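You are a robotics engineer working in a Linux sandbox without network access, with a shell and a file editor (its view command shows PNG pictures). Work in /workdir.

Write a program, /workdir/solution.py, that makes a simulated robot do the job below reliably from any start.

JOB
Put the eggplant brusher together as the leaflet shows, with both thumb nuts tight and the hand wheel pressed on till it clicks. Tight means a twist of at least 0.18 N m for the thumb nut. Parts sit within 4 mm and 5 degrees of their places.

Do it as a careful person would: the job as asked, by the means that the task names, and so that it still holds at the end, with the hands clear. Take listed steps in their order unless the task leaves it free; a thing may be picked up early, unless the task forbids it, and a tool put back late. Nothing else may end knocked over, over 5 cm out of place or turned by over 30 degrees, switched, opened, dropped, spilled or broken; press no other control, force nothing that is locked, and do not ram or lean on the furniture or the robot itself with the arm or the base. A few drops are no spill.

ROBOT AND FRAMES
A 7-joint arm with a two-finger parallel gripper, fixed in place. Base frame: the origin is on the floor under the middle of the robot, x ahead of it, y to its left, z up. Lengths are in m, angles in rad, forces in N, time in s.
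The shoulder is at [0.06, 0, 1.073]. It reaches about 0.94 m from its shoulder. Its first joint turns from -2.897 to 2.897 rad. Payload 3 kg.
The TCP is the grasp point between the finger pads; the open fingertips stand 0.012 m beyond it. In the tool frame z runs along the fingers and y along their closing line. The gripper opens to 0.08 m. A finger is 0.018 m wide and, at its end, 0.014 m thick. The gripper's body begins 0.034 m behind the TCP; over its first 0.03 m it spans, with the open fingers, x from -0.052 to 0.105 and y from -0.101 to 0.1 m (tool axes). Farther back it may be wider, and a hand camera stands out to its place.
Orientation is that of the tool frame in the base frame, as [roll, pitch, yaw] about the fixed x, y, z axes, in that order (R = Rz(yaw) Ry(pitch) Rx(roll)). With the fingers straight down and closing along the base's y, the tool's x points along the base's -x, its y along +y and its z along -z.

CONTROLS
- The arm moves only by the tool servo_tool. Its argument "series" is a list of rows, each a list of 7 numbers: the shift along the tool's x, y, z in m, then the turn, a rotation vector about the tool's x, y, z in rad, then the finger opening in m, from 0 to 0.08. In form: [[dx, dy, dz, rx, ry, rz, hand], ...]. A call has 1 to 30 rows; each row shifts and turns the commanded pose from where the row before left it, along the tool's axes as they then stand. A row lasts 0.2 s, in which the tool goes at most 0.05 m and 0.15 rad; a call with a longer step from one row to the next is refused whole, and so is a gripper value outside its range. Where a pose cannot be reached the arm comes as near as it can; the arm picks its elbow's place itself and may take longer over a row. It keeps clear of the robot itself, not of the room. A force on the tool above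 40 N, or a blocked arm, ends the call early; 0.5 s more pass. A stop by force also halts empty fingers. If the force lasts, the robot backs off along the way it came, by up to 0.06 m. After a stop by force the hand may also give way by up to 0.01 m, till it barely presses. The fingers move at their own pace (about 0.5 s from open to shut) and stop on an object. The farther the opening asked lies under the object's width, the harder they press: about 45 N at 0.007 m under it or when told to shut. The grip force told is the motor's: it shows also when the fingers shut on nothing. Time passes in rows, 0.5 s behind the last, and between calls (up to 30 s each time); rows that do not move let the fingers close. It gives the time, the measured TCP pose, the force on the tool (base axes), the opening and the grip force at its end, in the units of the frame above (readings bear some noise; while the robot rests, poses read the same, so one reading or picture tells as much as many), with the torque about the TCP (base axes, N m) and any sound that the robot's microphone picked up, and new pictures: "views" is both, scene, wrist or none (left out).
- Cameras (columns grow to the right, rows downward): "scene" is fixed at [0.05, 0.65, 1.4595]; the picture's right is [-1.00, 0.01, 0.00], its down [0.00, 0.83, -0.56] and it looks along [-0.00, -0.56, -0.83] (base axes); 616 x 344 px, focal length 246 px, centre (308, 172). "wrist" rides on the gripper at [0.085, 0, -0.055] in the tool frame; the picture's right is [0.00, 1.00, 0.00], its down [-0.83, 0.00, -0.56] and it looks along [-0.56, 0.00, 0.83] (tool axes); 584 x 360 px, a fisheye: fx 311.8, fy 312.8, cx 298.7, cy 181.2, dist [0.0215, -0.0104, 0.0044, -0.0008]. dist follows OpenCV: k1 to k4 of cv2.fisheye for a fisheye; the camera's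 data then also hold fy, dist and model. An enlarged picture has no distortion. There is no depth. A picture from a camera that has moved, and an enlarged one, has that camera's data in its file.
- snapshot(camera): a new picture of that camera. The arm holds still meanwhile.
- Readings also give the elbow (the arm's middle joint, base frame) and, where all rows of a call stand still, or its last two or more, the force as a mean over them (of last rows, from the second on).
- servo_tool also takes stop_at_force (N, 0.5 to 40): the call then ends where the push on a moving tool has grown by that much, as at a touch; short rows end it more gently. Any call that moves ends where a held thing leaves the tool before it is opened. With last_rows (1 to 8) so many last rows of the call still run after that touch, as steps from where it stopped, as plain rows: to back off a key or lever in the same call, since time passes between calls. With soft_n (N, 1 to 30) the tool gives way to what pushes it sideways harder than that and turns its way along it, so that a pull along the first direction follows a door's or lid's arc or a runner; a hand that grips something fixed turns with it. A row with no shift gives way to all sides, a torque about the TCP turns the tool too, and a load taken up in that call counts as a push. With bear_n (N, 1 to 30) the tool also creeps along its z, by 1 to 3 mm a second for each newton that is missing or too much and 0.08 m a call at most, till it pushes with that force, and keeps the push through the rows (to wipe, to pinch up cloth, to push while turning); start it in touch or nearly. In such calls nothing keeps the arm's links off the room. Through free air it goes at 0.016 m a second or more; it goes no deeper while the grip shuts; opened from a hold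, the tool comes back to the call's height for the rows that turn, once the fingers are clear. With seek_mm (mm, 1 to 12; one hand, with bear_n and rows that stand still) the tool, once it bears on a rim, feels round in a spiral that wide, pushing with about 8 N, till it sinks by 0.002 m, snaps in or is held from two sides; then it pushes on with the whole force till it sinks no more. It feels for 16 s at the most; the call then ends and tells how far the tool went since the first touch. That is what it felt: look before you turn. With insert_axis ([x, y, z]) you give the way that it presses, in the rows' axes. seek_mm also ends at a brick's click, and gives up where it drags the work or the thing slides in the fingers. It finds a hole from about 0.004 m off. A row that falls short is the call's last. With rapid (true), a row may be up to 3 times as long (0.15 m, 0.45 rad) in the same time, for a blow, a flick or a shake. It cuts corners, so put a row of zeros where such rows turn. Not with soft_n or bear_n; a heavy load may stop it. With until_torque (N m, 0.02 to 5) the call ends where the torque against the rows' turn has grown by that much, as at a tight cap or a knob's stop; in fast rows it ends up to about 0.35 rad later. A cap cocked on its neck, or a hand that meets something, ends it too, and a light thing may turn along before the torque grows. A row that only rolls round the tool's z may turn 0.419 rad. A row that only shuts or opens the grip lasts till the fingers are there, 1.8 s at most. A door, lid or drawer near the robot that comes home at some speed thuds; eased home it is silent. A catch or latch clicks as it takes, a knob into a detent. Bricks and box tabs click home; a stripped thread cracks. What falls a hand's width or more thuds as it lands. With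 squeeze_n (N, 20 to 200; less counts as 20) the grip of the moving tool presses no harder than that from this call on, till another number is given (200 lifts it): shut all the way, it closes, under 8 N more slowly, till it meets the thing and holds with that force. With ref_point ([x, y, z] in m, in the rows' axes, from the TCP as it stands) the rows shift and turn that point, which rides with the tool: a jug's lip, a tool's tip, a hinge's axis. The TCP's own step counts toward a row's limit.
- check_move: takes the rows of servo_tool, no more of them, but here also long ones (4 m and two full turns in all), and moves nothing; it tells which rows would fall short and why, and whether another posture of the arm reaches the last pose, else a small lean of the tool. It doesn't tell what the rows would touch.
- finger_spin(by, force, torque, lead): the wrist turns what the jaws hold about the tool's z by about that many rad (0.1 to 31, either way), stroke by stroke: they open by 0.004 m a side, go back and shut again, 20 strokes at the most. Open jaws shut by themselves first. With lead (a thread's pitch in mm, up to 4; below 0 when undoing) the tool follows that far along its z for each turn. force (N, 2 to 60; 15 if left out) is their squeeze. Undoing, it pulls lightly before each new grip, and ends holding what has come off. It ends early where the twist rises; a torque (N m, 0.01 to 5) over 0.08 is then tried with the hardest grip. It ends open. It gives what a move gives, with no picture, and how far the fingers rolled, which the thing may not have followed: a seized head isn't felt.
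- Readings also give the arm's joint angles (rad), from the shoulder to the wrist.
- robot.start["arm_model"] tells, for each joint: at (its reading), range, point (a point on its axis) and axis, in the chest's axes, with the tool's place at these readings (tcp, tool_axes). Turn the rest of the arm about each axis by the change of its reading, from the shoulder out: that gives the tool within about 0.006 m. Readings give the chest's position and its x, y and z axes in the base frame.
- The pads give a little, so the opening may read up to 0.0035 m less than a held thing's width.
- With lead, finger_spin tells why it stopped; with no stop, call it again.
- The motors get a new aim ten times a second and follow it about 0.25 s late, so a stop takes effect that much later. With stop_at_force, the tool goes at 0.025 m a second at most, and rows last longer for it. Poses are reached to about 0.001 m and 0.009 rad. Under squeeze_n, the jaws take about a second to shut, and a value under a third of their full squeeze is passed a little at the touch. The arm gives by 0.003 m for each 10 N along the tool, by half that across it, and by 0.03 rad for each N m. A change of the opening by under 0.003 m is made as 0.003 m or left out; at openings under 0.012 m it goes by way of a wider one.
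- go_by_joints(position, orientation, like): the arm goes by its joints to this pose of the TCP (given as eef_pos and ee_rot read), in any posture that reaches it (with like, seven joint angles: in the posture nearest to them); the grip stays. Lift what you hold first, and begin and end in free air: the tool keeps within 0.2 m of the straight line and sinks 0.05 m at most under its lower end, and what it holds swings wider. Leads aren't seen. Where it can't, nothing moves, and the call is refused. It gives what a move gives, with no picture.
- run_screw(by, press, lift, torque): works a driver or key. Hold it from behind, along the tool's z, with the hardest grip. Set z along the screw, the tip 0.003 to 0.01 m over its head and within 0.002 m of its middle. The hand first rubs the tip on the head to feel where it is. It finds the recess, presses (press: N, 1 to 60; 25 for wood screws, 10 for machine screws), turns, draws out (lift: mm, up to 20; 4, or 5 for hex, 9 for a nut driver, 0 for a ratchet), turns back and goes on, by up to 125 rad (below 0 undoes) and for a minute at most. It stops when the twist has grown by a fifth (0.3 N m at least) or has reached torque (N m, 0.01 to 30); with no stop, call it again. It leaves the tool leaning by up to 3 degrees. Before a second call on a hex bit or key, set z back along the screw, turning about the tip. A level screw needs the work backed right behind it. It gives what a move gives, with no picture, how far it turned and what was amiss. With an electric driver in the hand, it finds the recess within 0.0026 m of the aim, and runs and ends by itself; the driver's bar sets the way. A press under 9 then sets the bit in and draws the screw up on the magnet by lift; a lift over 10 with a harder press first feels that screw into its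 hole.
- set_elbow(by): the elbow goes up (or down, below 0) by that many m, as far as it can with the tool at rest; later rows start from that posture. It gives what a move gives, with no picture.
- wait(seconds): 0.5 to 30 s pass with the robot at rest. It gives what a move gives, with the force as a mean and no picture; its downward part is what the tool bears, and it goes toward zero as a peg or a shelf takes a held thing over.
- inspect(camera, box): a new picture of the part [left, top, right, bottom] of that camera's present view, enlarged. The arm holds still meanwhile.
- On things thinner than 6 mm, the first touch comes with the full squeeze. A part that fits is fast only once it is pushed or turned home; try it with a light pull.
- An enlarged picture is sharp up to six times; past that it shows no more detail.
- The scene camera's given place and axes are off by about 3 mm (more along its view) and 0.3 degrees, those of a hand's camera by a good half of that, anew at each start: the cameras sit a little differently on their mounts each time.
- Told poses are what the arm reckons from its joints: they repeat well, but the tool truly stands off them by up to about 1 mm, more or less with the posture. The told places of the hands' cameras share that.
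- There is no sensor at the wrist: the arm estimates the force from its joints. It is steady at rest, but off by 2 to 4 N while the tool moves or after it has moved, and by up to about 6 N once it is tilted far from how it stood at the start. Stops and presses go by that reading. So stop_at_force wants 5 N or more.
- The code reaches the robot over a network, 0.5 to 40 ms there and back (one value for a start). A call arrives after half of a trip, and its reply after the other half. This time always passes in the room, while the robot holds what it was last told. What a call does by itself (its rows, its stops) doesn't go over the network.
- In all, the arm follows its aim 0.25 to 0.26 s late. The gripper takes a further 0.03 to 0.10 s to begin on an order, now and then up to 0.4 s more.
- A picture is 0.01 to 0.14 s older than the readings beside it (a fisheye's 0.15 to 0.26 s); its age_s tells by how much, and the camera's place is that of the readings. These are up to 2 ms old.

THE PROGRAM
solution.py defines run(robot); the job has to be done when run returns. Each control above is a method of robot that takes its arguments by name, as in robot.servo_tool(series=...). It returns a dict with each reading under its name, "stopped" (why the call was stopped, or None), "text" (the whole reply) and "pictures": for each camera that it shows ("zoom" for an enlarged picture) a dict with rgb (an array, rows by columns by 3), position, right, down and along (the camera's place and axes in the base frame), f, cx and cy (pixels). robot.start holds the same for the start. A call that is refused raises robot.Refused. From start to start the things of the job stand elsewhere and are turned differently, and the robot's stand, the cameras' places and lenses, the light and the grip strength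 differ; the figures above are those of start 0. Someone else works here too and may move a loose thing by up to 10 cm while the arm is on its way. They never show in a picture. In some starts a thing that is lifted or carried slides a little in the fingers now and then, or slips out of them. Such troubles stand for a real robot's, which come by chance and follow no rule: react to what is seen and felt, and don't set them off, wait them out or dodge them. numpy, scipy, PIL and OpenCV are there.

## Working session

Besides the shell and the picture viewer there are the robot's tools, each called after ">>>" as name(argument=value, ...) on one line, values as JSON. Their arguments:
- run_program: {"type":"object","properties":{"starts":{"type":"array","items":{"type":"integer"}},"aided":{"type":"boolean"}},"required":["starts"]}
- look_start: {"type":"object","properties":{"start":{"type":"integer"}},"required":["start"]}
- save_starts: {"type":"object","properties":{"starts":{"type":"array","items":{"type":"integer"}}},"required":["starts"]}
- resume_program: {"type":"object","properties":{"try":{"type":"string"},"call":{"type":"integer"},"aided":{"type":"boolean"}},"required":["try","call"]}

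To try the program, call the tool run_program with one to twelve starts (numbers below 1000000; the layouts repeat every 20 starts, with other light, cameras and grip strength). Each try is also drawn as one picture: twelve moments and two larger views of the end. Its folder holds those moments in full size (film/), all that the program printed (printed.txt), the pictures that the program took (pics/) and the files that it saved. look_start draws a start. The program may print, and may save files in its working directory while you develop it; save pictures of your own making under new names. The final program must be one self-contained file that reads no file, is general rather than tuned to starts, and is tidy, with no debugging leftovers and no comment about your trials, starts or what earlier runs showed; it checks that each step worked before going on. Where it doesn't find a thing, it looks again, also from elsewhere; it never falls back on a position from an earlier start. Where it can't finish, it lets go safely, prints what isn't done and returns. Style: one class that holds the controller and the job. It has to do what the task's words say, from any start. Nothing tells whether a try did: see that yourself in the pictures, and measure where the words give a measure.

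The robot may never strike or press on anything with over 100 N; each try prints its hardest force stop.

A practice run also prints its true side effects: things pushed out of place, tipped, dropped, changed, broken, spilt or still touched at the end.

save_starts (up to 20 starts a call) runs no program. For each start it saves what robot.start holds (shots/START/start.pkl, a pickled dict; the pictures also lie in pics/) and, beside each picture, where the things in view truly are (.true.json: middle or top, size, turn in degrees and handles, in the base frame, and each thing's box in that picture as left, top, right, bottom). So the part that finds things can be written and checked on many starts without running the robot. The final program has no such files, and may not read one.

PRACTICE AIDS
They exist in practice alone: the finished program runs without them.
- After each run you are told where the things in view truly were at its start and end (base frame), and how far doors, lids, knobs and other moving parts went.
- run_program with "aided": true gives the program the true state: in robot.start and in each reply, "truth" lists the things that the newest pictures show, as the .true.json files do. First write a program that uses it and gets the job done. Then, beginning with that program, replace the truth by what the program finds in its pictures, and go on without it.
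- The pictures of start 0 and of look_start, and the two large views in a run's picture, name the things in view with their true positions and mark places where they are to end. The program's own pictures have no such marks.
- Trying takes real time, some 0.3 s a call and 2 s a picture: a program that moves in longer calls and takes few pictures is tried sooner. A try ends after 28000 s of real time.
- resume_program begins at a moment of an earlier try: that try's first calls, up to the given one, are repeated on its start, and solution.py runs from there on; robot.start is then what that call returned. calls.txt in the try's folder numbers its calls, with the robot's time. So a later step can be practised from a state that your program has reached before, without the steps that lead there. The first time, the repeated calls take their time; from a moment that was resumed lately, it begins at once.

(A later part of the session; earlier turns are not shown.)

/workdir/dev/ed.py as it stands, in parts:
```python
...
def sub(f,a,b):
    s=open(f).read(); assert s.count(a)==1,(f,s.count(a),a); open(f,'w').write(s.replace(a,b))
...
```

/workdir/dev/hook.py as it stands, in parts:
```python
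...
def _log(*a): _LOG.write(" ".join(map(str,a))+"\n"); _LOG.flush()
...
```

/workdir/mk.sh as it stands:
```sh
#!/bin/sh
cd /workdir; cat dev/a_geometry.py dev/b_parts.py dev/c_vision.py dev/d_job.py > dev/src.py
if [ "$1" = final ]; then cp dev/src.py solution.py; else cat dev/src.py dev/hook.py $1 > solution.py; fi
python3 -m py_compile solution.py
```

```bash
cd /workdir && sed -n 1,430p dev/d_job.py
```

```text
# ---------------------------------------------------------------- the controller and the job

USUAL_BENCH = 0.74  # only where the search begins; the height is then measured
TRAVEL = 0.15  # the hand and its load cross the bench this high
ELBOW_BEND = 0.66  # the elbow never stretches straighter than this


TRIES = 6
PITCH = 1.0  # mm, of the studs
TWIST = 0.3  # N m, safely above what counts as tight


class Setback(Exception):
    """A step went wrong in a way that a new look and another try may mend."""


class Assembler:
    def __init__(self, robot):
        self.robot = robot
        self.state = robot.start
        self.aim = self.tool
        self.opening = min(self.state["finger_gap"], 0.08)
        self.arm = robot.start["arm_model"]
        self.chest = np.array(robot.start["chest position"])
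        self.shoulder = self.chest + self.arm["point"][1]
        self.lens = robot.start["pictures"]["wrist"]
        axes = np.array([self.lens["right"], self.lens["down"], self.lens["along"]]).T
        self.camera = inv(self.tool) @ pose(self.lens["position"], turn(turn_vector(axes)))
        self.mount = np.eye(4)
        self.gains = None
        self.bench = USUAL_BENCH
        self.centre = None
        self.outline = None
        self.things = [Bag(name=name, kind=PARTS[name], T=None, seat=None, home=None, dropped=False) for name in KIT]
        self.frame, self.guard, self.board = self.things[:3]
        self.frame.kind = frame_part()
        self.leaflet = Bag(name="leaflet", kind=LEAFLET, T=None)
        self.fixtures = []
        self.overview = []
        self.tries = 0
        self.held = None
        self.hold = None
        self.clicked = False

    # ------------------------------------------------------------ moving the arm

    @property
    def tool(self):
        return pose(self.state["eef_pos"], Rotation.from_euler("xyz", self.state["ee_rot"]).as_matrix())

    def call(self, control, **arguments):
        self.state = getattr(self.robot, control)(**arguments)
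        self.clicked |= any(sound in str(self.state.get("heard")) for sound in ("snap", "click"))
        if self.held and self.state["finger_gap"] < self.hold.gap - min(0.004, 0.6 * self.hold.gap):
            self.aim = self.tool
            self.lose_hold()
        return self.state["stopped"]

    def lose_hold(self):
        thing, self.held = self.held, None
        thing.T, thing.dropped = None, True
        raise Setback(f"the {thing.name} slipped out of the fingers")

    def follow(self, targets, step=0.04, **options):
        """Moves the tool straight from pose to pose; tells why it stopped, if it did."""
        path = []
        for start, target in zip([self.aim, *targets], targets):
            way, swing = target[:3, 3] - start[:3, 3], turn_vector(start[:3, :3].T @ target[:3, :3])
            count = int(max(norm(way) / step, norm(swing) / 0.13)) + 1
            path += [blend(start, target, (i + 1) / count) for i in range(count)]
        for first in range(0, len(path), 30):
            rows = []
            for T in path[first:first + 30]:
                change = inv(self.aim) @ T
                row = np.round(np.r_[change[:3, 3], turn_vector(change[:3, :3])], 4)
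                self.aim = self.aim @ pose(row[:3], turn(row[3:]))
                rows.append(row.tolist() + [self.opening])
            stopped = self.call("servo_tool", series=rows, **options)
            if stopped or "bear_n" in options:
                self.aim = self.tool
            if stopped:
                return stopped
        return None

    def glide(self, target, **options):
        """Moves the tool straight to a pose; tells whether it got there without a stop."""
        start = self.aim
        stopped = self.follow([target], **options)
        if stopped and "row's line" in stopped:
            way = target[:3, 3] - start[:3, 3]
            self.aim = blend(start, target, (self.tool[:3, 3] - start[:3, 3]) @ way / max(way @ way, 1e-9))
        return not stopped

    def move(self, target, **options):
        if not self.glide(target, **options):
            raise Setback("the hand was stopped on its way")
        if norm(self.tool[:3, 3] - target[:3, 3]) > 0.012:
            self.aim = self.tool
            raise Setback("the hand fell short of its aim")

    def creep(self, target):
        """A move close to things, which ends at a touch."""
        self.move(target, step=0.005, stop_at_force=9)

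    def settle(self):
        """Lets the arm come to rest in free air; if it stands off its aim, the next move makes up for that."""
        self.call("wait", seconds=0.5)
        if norm(self.tool[:3, 3] - self.aim[:3, 3]) > 0.8 * MM:
            self.aim = pose(self.tool[:3, 3], self.aim[:3, :3])
        if norm(turn_vector(self.tool[:3, :3].T @ self.aim[:3, :3])) > 0.012:
            self.aim = pose(self.aim[:3, 3], self.tool[:3, :3])

    def set_opening(self, opening):
        self.opening = float(np.clip(opening, 0, 0.08))
        self.call("servo_tool", series=[[0, 0, 0, 0, 0, 0, self.opening]] * 2)

    def raised(self, poses):
        """The poses lifted till the hand and its load are at the travelling height."""
        body = [(hand(0.08), np.eye(4))] + ([(self.held.kind.blocks, self.hold.T)] if self.held else [])
        lowest = (poses[..., 2, :3] @ block_corners(gather(body)).reshape(-1, 3).T).min(-1) + poses[..., 2, 3]
        return shifted(poses, np.maximum(self.bench + TRAVEL - lowest, 0)[..., None] * UP)

    def rise(self):
        above = self.raised(self.aim)
        if above[2, 3] > self.aim[2, 3] + 0.003:
            self.move(above)

    def travel(self, target):
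        """Up, across by the joints, and down to a pose."""
        self.rise()
        above = self.raised(target)
        joints, _ = self.postures(above[None])
        try:
            stopped = self.call("go_by_joints", position=above[:3, 3].tolist(), like=joints[0].tolist(),
                                orientation=Rotation.from_matrix(above[:3, :3]).as_euler("xyz").tolist())
            self.aim = self.tool
        except self.robot.Refused:
            stopped = not self.glide(above)
        if stopped:
            raise Setback("the arm was stopped on its way across")
        if above[2, 3] > target[2, 3] + 0.002:
            self.move(target)

    def carry(self, target):
        """Takes the held thing straight across till it hovers over a pose, no higher than the things below call for."""
        joints, goal = np.array(self.state["joint angles"]), self.postures(target[None])[0][0]
        way = target[:3, 3] - self.aim[:3, 3]
        shares = np.linspace(0, 1, 3 + int(max(norm(way) / 0.015, np.abs(goal - joints).max() / 0.12)))[:, None]
        path = self.kinematics(joints + shares * (goal - joints))[0]
        path[:, :3, 3] = self.aim[:3, 3] + shares * (way + 0.025 * UP)
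        path[0], path[-1] = self.aim, shifted(target, 0.025 * UP)
        around = self.obstacles(path[:, :3, 3])
        lifts = np.zeros(len(path))
        for lift in np.arange(0, 0.2, 0.01):
            poses = shifted(path, lift * UP)
            lifts[(clearance(poses, hand(self.hold.gap), around) < 0.012)
                  | (clearance(poses @ self.hold.T, self.held.kind.blocks, around) < 0.012)] = lift + 0.01
        lifts = np.minimum(np.maximum.accumulate(np.r_[lifts[1:], 0].clip(lifts)),
                           np.maximum.accumulate(np.r_[0, lifts[:-1]].clip(lifts)[::-1])[::-1])
        path = shifted(path, lifts[:, None] * UP)
        if not self.reaches(path).all() or self.follow(path):
            self.travel(path[-1])

    def kinematics(self, joints):
        """Tool poses for rows of joint angles, with the joints' axes and points."""
        T = np.tile(pose(self.chest), (len(joints), 1, 1))
        axes, points = [], []
        for i in range(7):
            axis, point = unit(np.array(self.arm["axis"][i])), np.array(self.arm["point"][i])
            axes.append(T[:, :3, :3] @ axis)
            points.append(T[:, :3, :3] @ point + T[:, :3, 3])
            step = np.tile(np.eye(4), (len(joints), 1, 1))
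            step[:, :3, :3] = turn((joints[:, i, None] - self.arm["at"][i]) * axis)
            step[:, :3, 3] = point - step[:, :3, :3] @ point
            T = T @ step
        return T @ pose(self.arm["tcp"], np.array(self.arm["tool_axes"]).T), np.stack(axes, 1), np.stack(points, 1)

    def postures(self, poses):
        """Joint angles with the elbow up for some poses, and which of the poses they reach."""
        low, high = (np.array(self.arm["range"]) + (0.1, -0.1)).T
        low[3] = ELBOW_BEND
        wrist = poses[:, :3, 3] - 0.2 * poses[:, :3, 2] - self.shoulder
        joints = np.tile([0.0, 0.3, 0.0, 1.8, 0.0, 1.0, 0.0], (len(poses), 1))
        joints[:, 0] = np.arctan2(wrist[:, 1], wrist[:, 0])
        middle = (low[6] + high[6]) / 2
        heading = np.arctan2(-poses[:, 0, 1], poses[:, 1, 1])
        joints[:, 6] = (joints[:, 0] - heading - middle + np.pi) % (2 * np.pi) - np.pi + middle
        for _ in range(30):
            T, axes, points = self.kinematics(joints)
            error = np.c_[poses[:, :3, 3] - T[:, :3, 3], 0.3 * turn_vector(poses[:, :3, :3] @ T[:, :3, :3].swapaxes(1, 2))]
            J = np.concatenate([np.cross(axes, T[:, None, :3, 3] - points), 0.3 * axes], 2)
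            pull = J @ error[..., None]
            stuck = (joints <= low) & (pull[..., 0] < 0) | (joints >= high) & (pull[..., 0] > 0)
            damping = np.array([1, 1, 100, 1, 1, 1, 1]) * 1e-4 + stuck
            step = np.linalg.solve(J @ J.swapaxes(1, 2) + damping[:, None] * np.eye(7), pull)[..., 0]
            joints = np.clip(joints + step / np.maximum(np.abs(step).max(1, keepdims=True) / 0.4, 1), low, high)
        return joints, (norm(error, axis=1) < MM) & (points[:, 5, 2] > self.bench + 0.17)

    def reaches(self, *paths):
        """For stacks of poses of equal length: where all of them can be reached."""
        return self.postures(np.concatenate(paths))[1].reshape(len(paths), -1).all(0)

    # ------------------------------------------------------------ what stands where

    def others(self, *but):
        """The things whose places are known, with the seated ones where the frame now has them."""
        for thing in self.things:
            if thing.seat:
                thing.T = None if self.frame.T is None else self.frame.T @ thing.home
        return [t for t in self.things + self.fixtures + [self.leaflet]
                if t.T is not None and t is not self.held and not any(t is b for b in but)]

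    def beside(self, thing):
        """The other things, without those that the thing carries."""
        return self.others(thing, *(t for t in self.things if t.seat and thing is self.frame))

    def obstacles(self, near, *but):
        """The bench and the blocks within the hand's sweep of some points."""
        around = gather([(blocks([(-2000, 2000, -2000, 2000, -100, 0)]), pose(self.bench * UP))]
                        + [(t.kind.blocks, t.T) for t in self.others(*but)])
        close = norm(around.centres[:, None] - np.atleast_2d(near), axis=2).min(1) - norm(around.halves, axis=1) < 0.25
        return Bag(centres=around.centres[close], halves=around.halves[close], axes=around.axes[close])

    def picture(self, point, half):
        """An enlarged picture from where the hand is, reaching about half a width round a point."""
        self.settle()
        x, y, z = apply(inv(self.tool @ self.camera), point)
        pixel = self.lens["f"] * np.arctan2(np.hypot(x, y), z) * unit(np.array([x, y])) + (self.lens["cx"], self.lens["cy"])
        size = np.array(self.lens["rgb"].shape[1::-1])
        side = np.clip(self.lens["f"] * np.arctan2(half, norm([x, y, z])), 25, size[1] / 2)
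        pixel = np.clip(pixel, side, size - side)
        reply = self.robot.inspect(camera="wrist", box=[int(v) for v in np.r_[pixel - side, pixel + side]])
        picture = reply["pictures"]["zoom"]
        if self.gains is None:
            self.gains = white_balance(picture["rgb"])
        if self.gains is None:
            return None
        view = make_view(picture, self.gains, self.mount, gather([(blocks(fingers(self.state["finger_gap"])), self.tool)]))
        self.mark_field(view)
        return view

    def mark_field(self, view):
        """Marks the part of a view where loose things can be: the bench before the leaflet."""
        if self.outline is not None:
            pixels = np.stack(np.meshgrid(np.arange(0, view.shape[1], 4), np.arange(0, view.shape[0], 4)), -1)
            field = self.on_bench(on_level(view, pixels, self.bench + 0.01), -0.01)
            view.field = cv2.resize(np.uint8(field), view.shape[::-1]) > 0
        if self.leaflet.T is not None:
            view.field &= ~paint(view.shape, outlines(view, LEAFLET, self.leaflet.T))

    def on_bench(self, points, margin):
        sides = unit(np.roll(self.outline, -1, 0) - self.outline)
        inward = np.c_[-sides[:, 1], sides[:, 0]]
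        return (points[..., :2] @ inward.T - (self.outline * inward).sum(1)).min(-1) > margin

    def viewpoints(self, points, distance, elevation, count, but=(), start=0):
        """Tool poses that see some points well and from different sides; start turns the first one (degrees)."""
        centre = points.mean(0)
        outward = np.degrees(np.arctan2(*(centre - self.shoulder)[1::-1]))
        options = np.array(list(product(range(-180, 180, 15), (0, 9, -9, 18, -18))), float)
        poses = []
        for heading, steeper in options:
            R = angles(z=outward + heading) @ angles(y=min(elevation + steeper, 88) + 90) @ angles(z=90)
            poses.append(pose(centre - distance * R[:, 2], R @ angles(x=-5)) @ inv(self.camera))
        poses = np.array(poses)
        around = self.obstacles(centre + 0.1 * UP, *but)
        fine = self.reaches(poses, self.raised(poses)) & (clearance(poses, hand(0.08), around) > 0.025)
        if not fine.any():
            return []
        options, poses = options[fine], poses[fine]
        hidden = [behind_blocks(around, points, (T @ self.camera)[:3, 3]).mean() for T in poses]
        cost = 150 * np.array(hidden) + np.abs(options[:, 1])
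        apart = np.abs((options[:, 0] - start - 75 * self.tries + 180) % 360 - 180)
        chosen = [np.argmin(cost + 0.2 * apart)]
        while len(chosen) < count:
            apart = np.abs((options[:, :1] - options[chosen, 0] + 180) % 360 - 180).min(1)
            chosen.append(np.argmin(cost + np.maximum(100 - apart, 0) + 0.1 * np.abs(options[:, 0])))
        return poses[sorted(set(chosen), key=lambda i: options[i, 0])]

    def look(self, points, half, distance, elevation, count=1, **choice):
        points = np.atleast_2d(points)
        views = []
        for T in self.viewpoints(points, distance, elevation, count, **choice):
            self.travel(T)
            views.append(self.picture(points.mean(0), half))
        return [v for v in views if v]

    def remeasure(self, thing, views, spread):
        others = self.beside(thing)
        maps = [shrink(v, thing.kind, others, apply(thing.T, thing.kind.corners)[:, 2].min()) for v in views]
        return measure(views, maps, thing.kind, thing.T, others, spread)

    def search(self, thing, views, heights, guess=None):
        """Looks for a thing in the views, at some heights over the bench; it is then known, or not."""
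        flat = thing.name in ("frame", "board", "packet")
        find = detect(views, thing.kind, self.beside(thing), self.bench + (0 if flat else heights[0]),
                      LEVEL if flat else LOOSE, (0,) if flat else heights - heights[0], guess, 80 * thing.dropped)
        thing.T = find.T if find and self.on_bench(apply(find.T, thing.kind.middle), -0.01) else None
        return thing.T is not None

    def update(self, views, *but):
        """Checks the loose things that the views show; tells whether one is not where it was."""
        gone = []
        for thing in self.things:
            if thing.T is None or thing.seat or any(thing is b for b in but):
                continue
            centre = apply(thing.T, thing.kind.middle)
            if not any(in_picture(v, project(v, centre), -thing.kind.size / 4 * pixels_per_m(v, centre)) for v in views):
                continue
            fit = self.remeasure(thing, views, STANDING if thing.name in ("frame", "board") else KNOWN)
            if fit.denied:
                gone.append(thing)
            elif fit.seen > 0.4 and fit.score > FOUND:
                thing.T = fit.T
        for thing in gone:
            thing.T = None
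        return bool(gone)

    def find_frame(self):
        """Wide looks round the robot, till the frame shows."""
        facing = np.degrees(np.arctan2(*(self.tool[:3, 3] - self.shoulder)[1::-1]))
        for swing in (0, 40, -40, 80, -80, 120, -120):
            point = (self.shoulder + angles(z=facing + swing) @ (0.62, 0, 0)) * (1, 1, 0) + self.bench * UP
            views = self.look(point, 0.42, 0.62, 68)
            find = detect(views, self.frame.kind, [], self.bench, (20, 20, 20, 0.1, 0.1, 10))
            if find:
                self.frame.T = find.T
                return views
        raise Setback("the frame is not in sight")

    def calibrate(self):
        """Measures the frame, the bench's height and the camera's mount together, from views all round and a touch."""
        kind = self.frame.kind
        views = self.look(apply(self.frame.T, kind.corners), 0.16, 0.36, 61, 4, but=[self.frame])
        find = detect(views, kind, [], self.frame.T[2, 3], (10, 10, 10, 0.1, 0.1, 10), np.arange(-0.06, 0.061, 0.006))
        if not find:
            self.frame.T = None
            raise Setback("the frame is not where it was")
        T = find.T
        for touched in (False, True):
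            self.mount = np.eye(4)
            for view in views:
                view.T = view.told
            T, quality = fit_edges(views, kind, T, T, (5, 5, 0.01 if touched else 5, 0.01, 0.01, 2), [],
                                   (6, 4, 3, 2, 1.5, 1, 0.7, 0.5, 0.5), self.mount)
            self.frame.T, self.bench = T, T[2, 3]
            if quality < 0.5:
                raise Setback("the views of the frame disagree")
            if not touched:
                T = shifted(T, self.touch_wall() * UP)

    def touch_wall(self):
        """Feels for the top of a wall of the frame; how far above the seen place it is."""
        spots = np.array([self.frame.T @ drawn(x, y, 87, angles(z=z) @ DOWN)
                          for x, y, z in product((87, -87), (-52, 44), (0, 180))])
        spots = spots[self.reaches(spots, self.raised(spots))]
        spot = min(spots, key=lambda T: norm(T[:3, 3] - self.shoulder))
        self.set_opening(0)
        self.travel(shifted(spot, 0.04 * UP))
        self.creep(shifted(spot, 0.007 * UP))
        touched = not self.glide(shifted(spot, -0.01 * UP), step=0.001, stop_at_force=6)
        above = self.tool[2, 3] - spot[2, 3]
        self.rise()
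        self.set_opening(0.08)
        if not touched:
            raise Setback("the frame's wall was not felt")
        return above

    def survey(self, wanted=()):
        """Overviews of the bench; finds whatever is not known, with more views while something wanted is missing."""
        self.set_opening(0.08)
        out = unit((self.centre - self.shoulder) * (1, 1, 0))
        rounds = [[(-0.08, -0.2, 0), (-0.08, 0, 0), (-0.08, 0.22, 0)],
                  [(-0.05, -0.12, 90), (-0.05, 0.14, -90)],
                  [(-0.22, -0.3, 0), (-0.22, 0.35, 0), (0.05, -0.38, 0), (0.05, 0.42, 0)]]
        views = []
        for stops in rounds:
            for ahead, left, side in stops:
                views += self.look(self.centre + ahead * out + left * np.cross(UP, out), 0.25, 0.5, 74, start=side)
            self.chart(views)
            self.update(views)
            for thing in self.things:
                if thing.T is None and not thing.seat:
                    if self.search(thing, views, np.arange(0, 0.1 if thing.dropped else 0.021, 0.004)):
                        self.take_note(thing, views)
            self.overview = views
            if all(t.T is not None for t in [self.frame, *wanted]):
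                return
        raise Setback("not found: " + ", ".join(t.name for t in [self.frame, *wanted] if t.T is None))

    def chart(self, views):
        """Adds what the views show of the bench top to its outline."""
        outline = bench_outline(views, self.bench)
        self.outline = outline if self.outline is None else cv2.convexHull(np.vstack([self.outline, outline]))[:, 0]
        for view in views:
            self.mark_field(view)

    def take_note(self, thing, views):
        """What a newly found thing tells about its surroundings."""
        if thing is self.board:
            if self.guard.T is not None and apply(inv(thing.T), self.guard.T[:3, 3])[1] < 0:
                thing.T = thing.T @ pose(R=angles(z=180))
            back = thing.T[:3, 1] * np.sign(thing.T[:3, 1] @ (thing.T[:3, 3] - self.shoulder))
            edge = find_leaflet(views, self.centre, back)
            if edge is not None:
                self.leaflet.T = edge @ pose(R=angles(x=-30))
            for view in views:
                self.mark_field(view)
        elif thing.name == "short brush" and not self.fixtures:
            brushes = [t for t in self.things if t.name.endswith("brush") and t.T is not None]
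            centre = np.mean([t.T[:3, 3] for t in brushes], 0) * (1, 1, 0) + self.bench * UP
            yaw = np.degrees(np.arctan2(thing.T[1, 0], thing.T[0, 0]))
            self.fixtures.append(Bag(name="roller rest", kind=ROLLER_REST, T=pose(centre, angles(z=yaw))))

    def locate(self, thing):
        """Measures a thing and its neighbours from two sides."""
        kind = thing.kind
        low = apply(thing.T, kind.corners)[:, 2].min() - self.bench
        self.set_opening(0.08)
        views = self.look(apply(thing.T, kind.corners), kind.size / 2 + 0.06, 0.3, 61, 2, but=[thing], start=50)
        moved = self.update(views, thing)
        if not self.search(thing, views, np.arange(max(low - 0.02, 0), max(low, 0) + 0.02, 0.002), thing.T):
            raise Setback(f"the {thing.name} is not where it was")
        level = levelled(kind, thing.T)
        if attitude_gap(kind, level, thing.T) < 3:
            thing.T = level
            thing.T = self.remeasure(thing, views, (2, 2, 1, 0.1, 0.1, 2)).T
        if moved:
            T = thing.T
```

```bash
cd /workdir && sed -n 431,860p dev/d_job.py; cat dev/hook.py
```

```text
            self.survey([thing])
            if norm(thing.T[:3, 3] - T[:3, 3]) > 0.005:
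                raise Setback(f"the {thing.name} has been moved")
            thing.T = T

    # ------------------------------------------------------------ choosing grips

    def room(self, poses, openings, around, ways=(np.zeros(3),)):
        """The hand's clearance at poses, backed off from them along its fingers, and shifted by other ways."""
        result = np.zeros(len(poses))
        for opening in np.unique(openings):
            some = poses[openings == opening]
            path = [shifted(some, -back * some[:, :3, 2]) for back in (0.012, 0.025)] + [shifted(some, w) for w in ways]
            result[openings == opening] = clearance(np.concatenate(path), hand(opening), around).reshape(len(path), -1).min(0)
        return result

    def pick_costs(self, thing, picks, widths):
        """What it costs to take a thing with the tool at each pose, and how far to open beyond its width."""
        here = gather([(self.obstacles(thing.T[:3, 3], thing), np.eye(4)), (thing.kind.blocks, thing.T)])
        margins = np.array([0.012, 0.008, 0.005])
        costs = np.array([crowding(self.room(picks, widths + m, here), 0.0007) for m in margins])
        cost = costs.min(0)
        fine = np.flatnonzero(np.isfinite(cost))
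        if len(fine):
            cost[fine[~self.reaches(picks[fine], self.raised(picks[fine]))]] = np.inf
        return cost, margins[costs.argmin(0)]

    def put_costs(self, thing, puts, widths, entry):
        """What it costs to set a thing down with the tool at each pose, and how far to open beyond its width."""
        there = self.obstacles(puts[:, :3, 3], thing)
        margins = np.array([0.008, 0.0036])
        costs = np.array([crowding(self.room(puts, widths + m, there, (0 * entry, entry)), -0.0008) for m in margins])
        costs = costs / 2 + [[0], [3]]
        cost = costs.min(0)
        fine = np.flatnonzero(np.isfinite(cost))
        if len(fine):
            cost[fine[~self.reaches(puts[fine], shifted(puts[fine], entry), self.raised(puts[fine]))]] = np.inf
        return cost, margins[costs.argmin(0)]

    def plan(self, thing, goals, extra, entry, slant=MOST_LEAN):
        """The best grip and goal for a thing, which enters its goal from goal + entry; a held thing keeps its grip."""
        kind = thing.kind
        if thing is self.held:
            grips, widths, cost = inv(self.hold.T)[None], np.array([self.hold.width]), np.zeros(1)
            pick_cost = np.zeros(1)
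        else:
            upright = lean(thing.T @ kind.grips) < MOST_LEAN
            grips, widths = kind.grips[upright], kind.widths[upright]
            cost = kind.costs[upright] + 0.6 * lean(thing.T @ grips)
            pick_cost = np.full(len(grips), np.nan)
        margins = np.zeros(len(grips))
        slants = np.degrees(np.arccos(np.clip(-goals[:, 2, :3] @ grips[:, :3, 2].T, -1, 1)))
        cost = cost + 0.8 * slants + extra[:, None]
        pairs = np.argwhere(slants < slant)[np.argsort(cost[slants < slant], kind="stable")]
        best = Bag(cost=np.inf)
        while len(pairs) and cost[tuple(pairs[0])] < best.cost:
            (g, i), pairs = pairs[:300].T, pairs[300:]
            new = np.unique(i[np.isnan(pick_cost[i])])
            if len(new):
                pick_cost[new], margins[new] = self.pick_costs(thing, thing.T @ grips[new], widths[new])
                pairs = pairs[~np.isinf(pick_cost[pairs[:, 1]])]
            total = cost[g, i] + pick_cost[i]
            g, i, total = (v[total < best.cost] for v in (g, i, total))
            if len(g):
                put_cost, release = self.put_costs(thing, goals[g] @ grips[i], widths[i], entry)
                k = np.argmin(total + put_cost)
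                if total[k] + put_cost[k] < best.cost:
                    best = Bag(cost=total[k] + put_cost[k], goal=goals[g[k]], index=g[k], grip=grips[i[k]],
                               width=widths[i[k]], margin=margins[i[k]], release=release[k])
        return best if np.isfinite(best.cost) else None

    def plan_seat(self, thing, seat):
        goals = self.frame.T @ seat.poses
        entry = self.frame.T[:3, :3] @ seat.way * -(seat.depth + 0.008)
        return self.plan(thing, goals, 6 * (1 - goals[:, 2, 2]), entry, seat.slant + 4 * (thing is self.held))

    def free_spots(self, thing):
        """A few places on the bare bench, clear of other things and within easy reach."""
        radius = thing.kind.size / 2
        x, y = np.meshgrid(*[np.arange(-0.4, 0.41, 0.02)] * 2)
        points = self.centre + np.c_[x.ravel(), y.ravel(), 0 * x.ravel()]
        points = points[self.on_bench(points, radius + 0.02)]
        around = gather([(t.kind.blocks, t.T) for t in self.others(thing)])
        local = np.einsum("nmi,mij->nmj", points[:, None] - around.centres, around.axes)
        gaps = norm(np.maximum(np.abs(local) - around.halves, 0), axis=2) - radius
        tall = block_corners(around)[..., 2].max(1) > self.bench + 0.05
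        ring = np.array([angles(z=a)[:, 0] * r for a in range(0, 360, 45) for r in (radius / 2, radius + 0.01)])
        bare = has_colour(self.overview, "bench", points[:, None] + ring).mean(1)
        merit = (np.minimum(gaps.min(1), 0.03) + 0.5 * np.minimum(gaps[:, tall].min(1), 0.1) + 0.1 * bare
                 - 0.4 * np.maximum(np.abs(norm((points - self.shoulder)[:, :2], axis=1) - 0.54) - 0.1, 0))
        merit[gaps.min(1) < 0.005] = -np.inf
        spots = []
        while len(spots) < 3 and np.isfinite(merit).any():
            spots.append(points[np.argmax(merit)])
            merit[norm(points - spots[-1], axis=1) < 0.05] = -np.inf
        return spots

    def plan_aside(self, thing, seat):
        """A move to a free spot that leaves the thing lying its usual way, or else a quarter turn nearer to that."""
        kind = thing.kind
        ways = kind.rests[:1 if thing.T[2, :3] @ kind.rests[0][2] > 0.8 and thing is not self.held else 2]
        choices = list(product(enumerate(self.free_spots(thing)), enumerate(ways), range(0, 360, 30), seat.poses))
        if not choices:
            return None
        goals = np.array([resting(kind, angles(z=yaw) @ R @ T[:3, :3], spot, self.bench)
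                          for (_, spot), (_, R), yaw, T in choices])
        return self.plan(thing, goals, np.array([8.0 * i + 150 * j for (i, _), (j, _), _, _ in choices]), 0.02 * UP)

    def plan_drag(self, thing):
        """Where to bear on a thing with the shut fingers, and which way to slide it into the open."""
        kind = thing.kind
        centre = apply(thing.T, kind.middle)
        around = self.obstacles(centre, thing)
        lifted = shifted(thing.T, 0.0025 * UP)
        least = min(clearance(lifted[None], kind.blocks, around)[0], 0.001) - 0.0007
        picks = thing.T @ kind.grips
        good = np.argsort(kind.costs + lean(picks))[:40]
        options = []
        for length, heading in product((0.015, 0.03, 0.05, 0.07), range(0, 360, 20)):
            way = length * angles(z=heading)[:, 0]
            path = np.array([shifted(lifted, share * way) for share in (0.1, 0.25, 0.5, 0.75, 1, 1.1)])
            if self.on_bench(centre + way, kind.size / 2 + 0.005) and clearance(path, kind.blocks, around).min() > least:
                room = self.room(shifted(picks[good], way), kind.widths[good] + 0.008, around).max()
                options.append((min(room, 0.008) - 0.05 * length, way))
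        top = np.r_[centre[:2], centre[2] + kind.height / 2]
        touches = np.array([pose(top, angles(z=heading) @ angles(x=x, y=y) @ DOWN) @ drawn(-9 * np.sign(y), 0, -13)
                            for x, y in ((0, 0), (0, 12), (0, -12), (0, 25), (0, -25)) for heading in range(0, 360, 10)])
        for _, way in sorted(options, key=lambda o: -o[0])[:12]:
            room = self.room(touches, np.zeros(len(touches)), around, (0 * way, way / 2, way))
            cost = crowding(room, 0.001) + lean(touches) - 500 * np.minimum(room, 0.015)
            cost[~self.reaches(touches, shifted(touches, way), self.raised(touches))] = np.inf
            if np.isfinite(cost).any():
                return touches[np.argmin(cost)], way
        raise Setback(f"there is no way to take hold of the {thing.name}")

    # ------------------------------------------------------------ handling parts

    def grasp(self, thing, plan):
        """Looks once more from just above, and grips the thing."""
        self.set_opening(plan.width + plan.margin)
        self.travel(shifted(backed(thing.T @ plan.grip), 0.04 * UP))
        thing.T = self.still_there(thing)
        grasp = thing.T @ plan.grip
        self.creep(backed(grasp))
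        self.creep(grasp)
        self.still_there(thing)
        self.set_opening(0)
        gap = self.state["finger_gap"]
        if not max(plan.width - 0.0045, 0.0007) < gap < plan.width + 0.003:
            self.set_opening(plan.width + plan.margin)
            raise Setback(f"the fingers missed the {thing.name}")
        miss = apply(inv(self.tool), grasp[:3, 3]) * (1, 0, 1)
        self.held, self.hold = thing, Bag(T=shifted(inv(plan.grip), miss), gap=gap, width=plan.width, tries=0)

    def pick(self, thing, plan):
        self.grasp(thing, plan)
        if not self.glide(shifted(self.aim, 0.03 * UP), step=0.005, stop_at_force=15):
            self.let_go(plan.margin)
            raise Setback(f"the {thing.name} does not come free")
        self.check_hold()

    def still_there(self, thing):
        view = self.picture(apply(thing.T, thing.kind.middle), thing.kind.size / 2 + 0.02)
        fit = self.remeasure(thing, [view], (1, 1, 0.3, 0.2, 0.2, 0.7))
        if fit.denied or norm(fit.T[:3, 3] - thing.T[:3, 3]) > 0.003:
            raise Setback(f"the {thing.name} has been moved")
        return fit.T

    def check_hold(self):
        """Sees how the held thing sits in the fingers now; the pan may sag, being held by one wall."""
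        thing, kind = self.held, self.held.kind
        view = self.picture(apply(self.tool @ self.hold.T, kind.middle), kind.size / 2 + 0.015)
        tool, around = self.tool, [(t.kind.blocks, t.T) for t in self.others()]
        sag = 5 * (thing.name == "pan")
        firm = fit_edges([view], kind, tool @ self.hold.T, tool, (0.3, 0.3, 0.3, 0.4, 0.5, 0.4), around, (1.5, 1, 0.6))
        slid = max((fit_edges([view], kind, tool @ pose(R=angles(x=tip, y=swing)) @ self.hold.T, tool,
                              (4, 0.5, 4, 1 + sag, 8, 1), around)
                    for tip, swing in product({0, sag, -sag}, (0, 8, -8))), key=lambda fit: fit[1])
        self.hold.T = inv(tool) @ (slid if slid[1] > firm[1] + 0.1 else firm)[0]

    def sight_frame(self, point, half):
        """Measures the frame from where the hand now is, past what it holds."""
        view = self.picture(point, half)
        view.near = gather([(view.near, np.eye(4)), (self.held.kind.blocks, self.tool @ self.hold.T)])
        fit = self.remeasure(self.frame, [view], STANDING)
        if fit.quality < 0.35:
            self.frame.T = None
            raise Setback("the frame is not where it was")
        self.frame.T = fit.T

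    def let_go(self, margin):
        self.held.T, self.held = self.tool @ self.hold.T, None
        self.set_opening(self.hold.width + margin)
        self.move(backed(self.aim), step=0.005)
        self.rise()

    def set_down(self, plan):
        """Lowers the held thing onto the bench."""
        self.carry(plan.goal @ inv(self.hold.T))
        self.check_hold()
        put = plan.goal @ inv(self.hold.T)
        self.creep(shifted(put, 0.008 * UP))
        self.glide(shifted(put, -0.003 * UP), step=0.002, stop_at_force=6)
        self.let_go(plan.release)

    def drag(self, thing):
        touch, way = self.plan_drag(thing)
        self.set_opening(0)
        self.travel(shifted(touch, 0.06 * UP))
        self.still_there(thing)
        self.creep(shifted(touch, 0.006 * UP))
        self.glide(shifted(touch, -0.004 * UP), step=0.001, stop_at_force=5)
        self.glide(shifted(self.aim, way), step=0.003, bear_n=5)
        thing.T = shifted(thing.T, 0.9 * way)
        self.move(backed(self.aim), step=0.005)
        self.rise()

    def tool_at(self, seat, home, out):
        """The tool's pose with the held thing so far out of its seat."""
        return self.frame.T @ shifted(home, -out * seat.way) @ inv(self.hold.T)

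    def shortfall(self, seat, home):
        return (home[:3, 3] - (inv(self.frame.T) @ self.tool @ self.hold.T)[:3, 3]) @ seat.way

    def present(self, seat, home):
        """Brings the held thing just before its seat, in line with it."""
        out = seat.depth + 0.008
        self.carry(self.tool_at(seat, home, out))
        self.sight_frame(apply(self.frame.T, home[:3, 3] * (0.7, 0.5, 0) + 0.06 * UP), 0.12)
        self.check_hold()
        self.creep(pose(self.tool_at(seat, home, out)[:3, 3] * (1, 1, 0) + self.aim[2, 3] * UP,
                        self.tool_at(seat, home, out)[:3, :3]))
        self.creep(self.tool_at(seat, home, out))
        self.check_hold()
        self.creep(self.tool_at(seat, home, out - 0.004))

    def insert(self, seat, home):
        """Feeds the held thing in; where it catches it feels for the way, and failing that draws back."""
        self.glide(self.tool_at(seat, home, -0.003), step=0.002, stop_at_force=7)
        if self.shortfall(seat, home) > seat.slack:
            axis = self.aim[:3, :3].T @ self.frame.T[:3, :3] @ seat.way
            self.call("servo_tool", series=[[0, 0, 0, 0, 0, 0, 0]] * 3, bear_n=9, seek_mm=3, insert_axis=axis.tolist())
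            self.aim = self.tool
            self.glide(shifted(self.aim, self.aim[:3, :3] @ axis * (self.shortfall(seat, home) + 0.003)),
                       step=0.002, stop_at_force=7)
        if self.shortfall(seat, home) > seat.slack:
            self.draw_back(seat, home)
            raise Setback(f"the {seat.name} does not go in")

    def draw_back(self, seat, home):
        out = seat.depth + 0.008 - self.shortfall(seat, home)
        if not self.glide(shifted(self.aim, self.frame.T[:3, :3] @ seat.way * -out), step=0.003, stop_at_force=12):
            self.let_go(0.006)

    def tighten(self, seat):
        """Spins the held nut down its stud till it is tight."""
        nut, self.held = self.held, None
        nut.T = self.tool @ self.hold.T
        stopped = None
        for _ in range(6):
            stopped = stopped or self.call("finger_spin", by=31, lead=PITCH, torque=TWIST)
        self.aim, self.opening = self.tool, self.state["finger_gap"]
        self.move(backed(self.aim), step=0.005)
        if "rose to the torque" not in str(stopped):
            raise Setback(f"the {seat.name} does not come tight")

    def press_on(self, seat, home):
        """Pushes the held wheel along its shaft, bit by bit, till it clicks."""
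        way = self.frame.T[:3, :3] @ seat.way
        for _ in range(30):
            if self.clicked or self.shortfall(seat, home) < -0.006 or -way @ self.state["force"] > 35:
                break
            self.glide(shifted(self.aim, 0.001 * way))
        if not self.clicked:
            self.draw_back(seat, home)
            raise Setback(f"the {seat.name} does not click")
        self.glide(pose(self.tool[:3, 3], self.aim[:3, :3]))

    def confirm(self, thing, seat, home):
        """Looks at a part that has been put in; if it sits in its place, it belongs to the frame from now on."""
        kind = thing.kind
        thing.T = self.frame.T @ home
        self.set_opening(0.08)
        views = self.look(apply(thing.T, kind.corners), kind.size / 2 + 0.06, 0.3, 61, 2, but=[thing], start=50)
        frame = self.remeasure(self.frame, views, STANDING)
        if frame.quality < 0.6 or frame.denied:
            self.search(self.frame, views, None, self.frame.T)
            frame = self.remeasure(self.frame, views, STANDING) if self.frame.T is not None else None
        if not frame:
            raise Setback("the frame is not where it was")
        self.frame.T = frame.T
        thing.T = goal = self.frame.T @ home
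        fit = self.remeasure(thing, views, (3, 3, 3, 3, 3, 3))
        thing.T, thing.dropped = fit.T, True
        if fit.score < FOUND - 0.1 or norm(apply(fit.T, kind.middle) - apply(goal, kind.middle)) > 0.003 \
                or attitude_gap(kind, fit.T, goal) > 4:
            raise Setback(f"the {seat.name} does not sit in its place")
        thing.seat, thing.home = seat, inv(self.frame.T) @ fit.T
        self.frame.kind.load.append((kind, thing.home))

    # ------------------------------------------------------------ the job

    def set_up(self):
        wide = self.find_frame()
        self.calibrate()
        self.centre = self.frame.T[:3, 3]
        self.chart(wide)
        self.survey([t for t in self.things if t.name != "packet"])

    def take(self, seat):
        """Grips a part for a seat; one that can't be taken so as to go in is first moved into the open."""
        loose = [t for t in self.things if t.kind is seat.kind and not t.seat]
        if self.frame.T is None or any(t.T is None for t in loose):
            self.survey(loose)
        thing = loose[0]
        if len(loose) > 1:
            thing = min(loose, key=lambda t: -2000 * self.started(t.T, seat) - 1000 * t.dropped
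                        + getattr(self.plan_seat(t, seat), "cost", 900))
        for _ in range(6):
            self.locate(thing)
            plan = self.plan_seat(thing, seat)
            if plan:
                return self.grasp(thing, plan) if self.started(thing.T, seat) else self.pick(thing, plan)
            plan = self.plan_aside(thing, seat)
            if plan:
                self.pick(thing, plan)
                self.set_down(plan)
            else:
                self.drag(thing)
        raise Setback(f"the {thing.name} can't be brought to lie so that it can be taken")

    def started(self, T, seat):
        """Whether a part at a pose is already in line with its seat and part of the way in."""
        local = inv(self.frame.T) @ T
        short = seat.poses[0][:3, 3] - local[:3, 3]
        return (norm(np.cross(short, seat.way)) < 0.002 and short @ seat.way < seat.depth - 0.003
                and min(attitude_gap(seat.kind, local, home) for home in seat.poses) < 4)

    def fit_part(self, seat):
        if self.held and (self.frame.T is None or self.hold.tries > 1 or not self.plan_seat(self.held, seat)):
            self.put_away(seat)
        if not self.held:
            self.take(seat)
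        thing, plan = self.held, self.plan_seat(self.held, seat)
        if not plan:
            raise Setback(f"the {thing.name} does not sit well in the fingers")
        home = seat.poses[plan.index]
        self.hold.tries += 1
        self.clicked = False
        if not self.started(self.tool @ self.hold.T, seat):
            self.present(seat, home)
        self.insert(seat, home)
        if thing.name == "wheel":
            self.press_on(seat, home)
        if thing.name == "nut":
            self.tighten(seat)
        else:
            self.let_go(plan.release)
        self.confirm(thing, seat, home)

    def put_away(self, seat):
        """Frees the hand by laying what it holds on the bench."""
        plan = self.plan_aside(self.held, seat)
        if not plan:
            raise Setback(f"there is no room to lay the {self.held.name} down")
        self.set_down(plan)

    def recover(self):
        """Gets the hand back into free air."""
        self.aim = self.tool
        if self.held:
            self.glide(shifted(self.aim, 0.02 * UP), step=0.005, stop_at_force=15)
            self.check_hold()
        else:
            if self.raised(self.aim)[2, 3] > self.aim[2, 3] + 0.05:
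                self.glide(backed(self.aim), step=0.005)
            self.rise()

    def persist(self, step, *arguments):
        """Tries a step again and again; tells whether it worked."""
        for self.tries in range(TRIES):
            try:
                if self.tries:
                    self.recover()
                step(*arguments)
                return True
            except (Setback, self.robot.Refused) as setback:
                print(setback)
        return False

    def assemble(self):
        if self.persist(self.set_up):
            for seat in SEATS:
                if not self.persist(self.fit_part, seat):
                    break
        self.aim = self.tool
        self.rise()


def backed(T):
    """A tool pose drawn back along the fingers."""
    return shifted(T, -0.025 * T[:3, 2])


def levelled(kind, T):
    """The pose turned about the thing's middle into the nearest of the ways in which it lies flat."""
    if kind.axis is None:
        up = max(np.r_[T[:3, :3].T, -T[:3, :3].T], key=lambda v: v[2])
    else:
        axis = T[:3, kind.axis]
        up = axis * np.sign(axis[2]) if abs(axis[2]) > 0.7 else unit(UP - axis * axis[2])
    R = turn(unit(np.cross(up, UP)) * np.arccos(min(up[2], 1))) @ T[:3, :3]
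    return pose(apply(T, kind.middle) - R @ kind.middle, R)


def crowding(room, least):
    """The cost of passing things this closely."""
    return np.where(room > least, np.maximum(0.004 - room, 0) * 8000, np.inf)


def run(robot):
    Assembler(robot).assemble()

# ======== development hook ========
import time as _time, pickle as _pickle, traceback as _tb, os as _os
_LOG=open('log.txt','w'); _N=[0]; _T0=_time.process_time(); _VIEWS=[]; _TRUTH={}
_NAME={'frame':'brusher frame','guard':'splash guard','wheel':'hand wheel','pan':'dirt pan','keeper':'bearing keeper','nut':'thumb nut','board':'fittings board','packet':'seed packet'}
def _log(*a): _LOG.write(" ".join(map(str,a))+"\n"); _LOG.flush()
def _fmt(T): return '[%s | %s]'%(' '.join('%.1f'%v for v in T[:3,3]*1000),' '.join('%.1f'%v for v in np.degrees(turn_vector(T[:3,:3]))))
def _draw(view,items,tag):
    im=np.ascontiguousarray(view.rgb[:,:,::-1]).copy()
    for kind,T,col in items:
        for u in project(view,apply(T,kind.points[visible_edges(view,kind,T,[])])): cv2.circle(im,(int(u[0]*16),int(u[1]*16)),14,col,-1,cv2.LINE_AA,4)
    _N[0]+=1; cv2.putText(im,'%d %s'%(_N[0],tag),(3,15),0,0.55,(0,0,255),2); cv2.imwrite('d%03d_%s.jpg'%(_N[0],tag.replace(' ','_')),im)
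def _err(t):
    c=apply(t.T,t.kind.middle); tr=[x for x in _TRUTH.get(_NAME.get(t.name,t.name),[])]
    if not tr: return ''
    x=min(tr,key=lambda x:norm(c-x['centre'])); return 'err %s'%np.round((c-x['centre'])*1000,1)
class _Robot:
    def __init__(s,r): s.r=r; s.start=r.start; s.Refused=r.Refused; s.n=0
    def __getattr__(s,name):
        def f(**k):
            s.n+=1
            try: rep=getattr(s.r,name)(**k)
            except s.r.Refused as e: _log('   #%d %s REFUSED %s'%(s.n,name,e)); raise
            if rep.get('truth'):
                d={}
                for t in rep['truth']:
                    if 'size' in t: d.setdefault(t['name'],[]).append(t)
                _TRUTH.update(d)
            if rep.get('stopped') and 'as much as was asked' not in rep['stopped']: _log('   #%d %s STOP %s'%(s.n,name,rep['stopped']))
            extra=[l for l in rep.get('text','').split('\n') if l.split(':')[0] not in('clock','eef_pos','ee_rot','force','ft_torque','finger_gap','finger_force','joint angles','elbow','chest position','chest axes',"joints allow a turn about the tool's z of",'stops so far','mean force','') and not l.startswith('stopped')]
            if extra and name not in('inspect','snapshot'): _log('   #%d %s: %s'%(s.n,name,' / '.join(extra)[:400]))
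            return rep
        return f
_LAST=[]
def print(*a): _log('  P:',*a)
def _wrap(name,after=None,before=None,quiet=False):
    old=getattr(Assembler,name)
    def new(self,*a,**k):
        t=_time.process_time(); n=self.robot.n; b=before(self,*a) if before else None
        if not quiet and name not in('plan_seat','plan_aside','plan_drag'): _LAST[:]=[]
        try: r=old(self,*a,**k)
        except Setback as e:
            _log('%s #%d-%d SETBACK %s'%(name,n,self.robot.n,e))
            if after and name in('locate','survey','confirm','still_there'): after(self,None,b,*a)
            raise
        x=after(self,r,b,*a) if after else ''
        if x is not None: _log(('  ' if quiet else '')+'%s #%d-%d %.1fs'%(name,n,self.robot.n,_time.process_time()-t),x)
        return r
    setattr(Assembler,name,new)
def _drawall(s,t,tag):
    for v in _LAST: _draw(v,[(x.kind,x.T,(255,0,255) if x is t or t is None else (255,255,0)) for x in s.others() if x.name not in('leaflet','roller rest') and (t is None or x is t or not x.seat)],tag)
def _after_locate(s,r,b,t):
    _drawall(s,t,'loc '+t.name)
    return '%s tilt %.1f z %.1f %s d%d'%(t.name,np.degrees(np.arccos(min(t.T[2,2],1))),(t.T[2,3]-s.bench)*1000,_err(t),_N[0]) if t.T is not None else ''
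def _after_survey(s,r,b,*a):
    _drawall(s,None,'survey')
    return ' '.join('%s:%s'%(t.name[:3],'?' if t.T is None else '%.0f'%norm(np.array(_err(t)[5:-1].split() or [0],float))) for t in s.things if not t.seat)+' d%d'%_N[0]
def _after_plan(s,p,b,t,*a):
    if t is s.held and p: return None
    return t.name+(' none' if not p else ' cost %.0f lean %.0f/%.0f at %s margin %.1f/%.1f'%(p.cost,lean(t.T@p.grip),lean(p.goal@p.grip),np.round(p.grip[:3,3]*1000),p.margin*1000,p.release*1000))
_FITS=[]
_oldfit=fit_edges
def fit_edges(*a,**k):
    r=_oldfit(*a,**k); _FITS.append(r); del _FITS[:-12]; return r
def _after_hold(s,r,b):
    P=s.tool; n=9 if s.held.name=='pan' else 3; firm=_FITS[-n-1]; loose=max(_FITS[-n:],key=lambda f:f[1]); T=P@b
    _draw(_LAST[-1],[(s.held.kind,T,(0,255,0)),(s.held.kind,P@s.hold.T,(255,0,255))],'hold '+s.held.name)
    return 'gap %.1f loose %s q%.2f firm %s q%.2f d%d'%(s.state['finger_gap']*1000,_fmt(inv(P)@loose[0]@inv(T)@P),loose[1],_fmt(inv(P)@firm[0]@inv(T)@P),firm[1],_N[0])
_FIT=[None]
def _after_rem(s,fit,b,t,views,spread):
    _FIT[0]=fit
    if fit.denied: return 'DENIED %s f%.2f q%.2f seen %.2f'%(t.name,fit.filled,fit.quality,fit.seen)
def _fs(): f=_FIT[0]; return 'q%.2f f%.2f seen %.2f d%d'%(f.quality,f.filled,f.seen,_N[0])
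def _after_frame(s,r,b,*a):
    _draw(_LAST[-1],[(s.frame.kind,s.frame.T,(255,0,255))],'frame'); return _fmt(inv(b)@s.frame.T)+_fs()
def _after_there(s,r,b,t):
    _draw(_LAST[-1],[(t.kind,_FIT[0].T,(255,0,255))],'there'); return _fmt(inv(t.T)@_FIT[0].T)+_fs()
def _after_confirm(s,r,b,t,seat,home):
    _drawall(s,t,'confirm '+t.name); x='%s %s %s'%(seat.name,_fmt(inv(s.frame.T@home)@_FIT[0].T),_fs())
    if not t.seat: _log('   '+x)
    return x
for _n,_f in dict(find_frame=None,calibrate=lambda s,r,b:'bench %.4f mount %s %s'%(s.bench,_fmt(s.mount),_err(s.frame)),survey=_after_survey,locate=_after_locate,plan_seat=_after_plan,plan_aside=_after_plan,plan_drag=lambda s,r,b,t:'way %s lean %.0f'%(np.round(r[1]*1000),lean(r[0])),pick=None,insert=lambda s,r,b,*a:'short %.1f force %s'%(s.shortfall(*a)*1000,s.state['force']),set_down=None,drag=None,tighten=None,press_on=lambda s,r,b,*a:'short %.1f force %s heard %s'%(s.shortfall(*a)*1000,s.state['force'],s.state.get('heard')),confirm=_after_confirm,recover=None).items():
    if hasattr(Assembler,_n): _wrap(_n,_f)
_wrap('check_hold',_after_hold,lambda s:s.hold.T,True); _wrap('sight_frame',_after_frame,lambda s,*a:s.frame.T,True); _wrap('still_there',_after_there,None,True); _wrap('remeasure',_after_rem,None,True)
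_oldpic=Assembler.picture
def _pic(s,*a):
    v=_oldpic(s,*a)
    if v:
        _LAST.append(v)
        if KEEP: _VIEWS.append(dict(n=s.robot.n,T=v.T,told=v.told,f=v.f,centre=v.centre,rgb=v.rgb,near=v.near,tool=s.tool,gains=s.gains,held=s.held and (s.held.name,s.hold.T),things=[(t.name,t.T) for t in s.others()],load=[t.name for t in s.things if t.seat],outline=s.outline,bench=s.bench,truth=dict(_TRUTH)))
    return v
Assembler.picture=_pic
_oldfp=Assembler.fit_part
def _fp(s,seat):
    if KEEP and not s.held:
        d={k:getattr(s,k) for k in('mount','bench','outline','centre','gains','camera','arm','chest','shoulder','lens','aim','opening')}
        d['things']=[(t.T,t.seat and t.seat.name,t.home,t.dropped) for t in s.things]; d['leaflet']=s.leaflet.T; d['fixtures']=[f.T for f in s.fixtures]; d['n']=s.robot.n
        d['overview']=[Bag(T=v.T,f=v.f,centre=v.centre,shape=v.shape,masks={'bench':v.masks['bench']}) for v in s.overview]
        _pickle.dump(d,open('state_%d.pkl'%s.robot.n,'wb'))
    _log('--- %s try %d at #%d'%(seat.name,s.tries,s.robot.n))
    if not any(t.seat is seat for t in s.things): return _oldfp(s,seat)
Assembler.fit_part=_fp
def _resume(robot,path):
    d=_pickle.load(open(path,'rb')); robot.start=dict(robot.start); robot.start.setdefault('arm_model',d['arm']); robot.start['pictures']={'wrist':d['lens']}; robot.start.setdefault('chest position',d['chest'])
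    a=Assembler(robot); robot.n=d.pop('n')
    for t,(T,seat,home,dropped) in zip(a.things,d.pop('things')):
        t.T,t.home,t.dropped=T,home,dropped; t.seat=next((x for x in SEATS if x.name==seat),None)
        if t.seat: a.frame.kind.load.append((t.kind,home))
    a.leaflet.T=d.pop('leaflet'); a.fixtures=[Bag(name='roller rest',kind=ROLLER_REST,T=T) for T in d.pop('fixtures')]
    vars(a).update(d); a.set_up=lambda:None; return a
RESUME=None
def run(robot):
    a=_resume(_Robot(robot),RESUME) if RESUME else Assembler(_Robot(robot))
    try: a.assemble()
    except Exception: _log(_tb.format_exc()); __import__('builtins').print(_tb.format_exc()[-200:])
    finally:
        _log('calls',a.robot.n,'cpu %.0f'%(_time.process_time()-_T0))
        if KEEP: _pickle.dump(_VIEWS,open('views.pkl','wb'))
KEEP=True
```

```bash
cd /workdir && cat dev/ed.py && python3 - <<'E'
exec(open('dev/ed.py').read())
sub(J,'''any(sound in str(self.state.get("heard")) for sound in ("snap", "click"))''','''any(line.startswith("heard") and ("snap" in line or "click" in line)
                            for line in self.state["text"].splitlines())''')
sub(H,'''            if extra and name not in''','''            if 'heard' in rep.get('text',''): _log('   keys',[(k,rep[k]) for k in rep if 'hear' in k or 'sound' in k])
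            if extra and name not in''')
E
./mk.sh; df -h . | tail -1; du -sh runs
```

```text
V='/workdir/dev/c_vision.py'; P='/workdir/dev/b_parts.py'; J='/workdir/dev/d_job.py'; G='/workdir/dev/a_geometry.py'; H='/workdir/dev/hook.py'
def sub(f,a,b):
    s=open(f).read(); assert s.count(a)==1,(f,s.count(a),a); open(f,'w').write(s.replace(a,b))
def between(f,a,b,new):
    """replace from the start of a up to (not including) b"""
    s=open(f).read(); assert s.count(a)==1,(f,s.count(a),a); i=s.index(a); j=s.index(b,i+1) if b else len(s); open(f,'w').write(s[:i]+new+s[j:])
/dev/vda        252G  3.0G   79G   4% /
1.5G	runs
```

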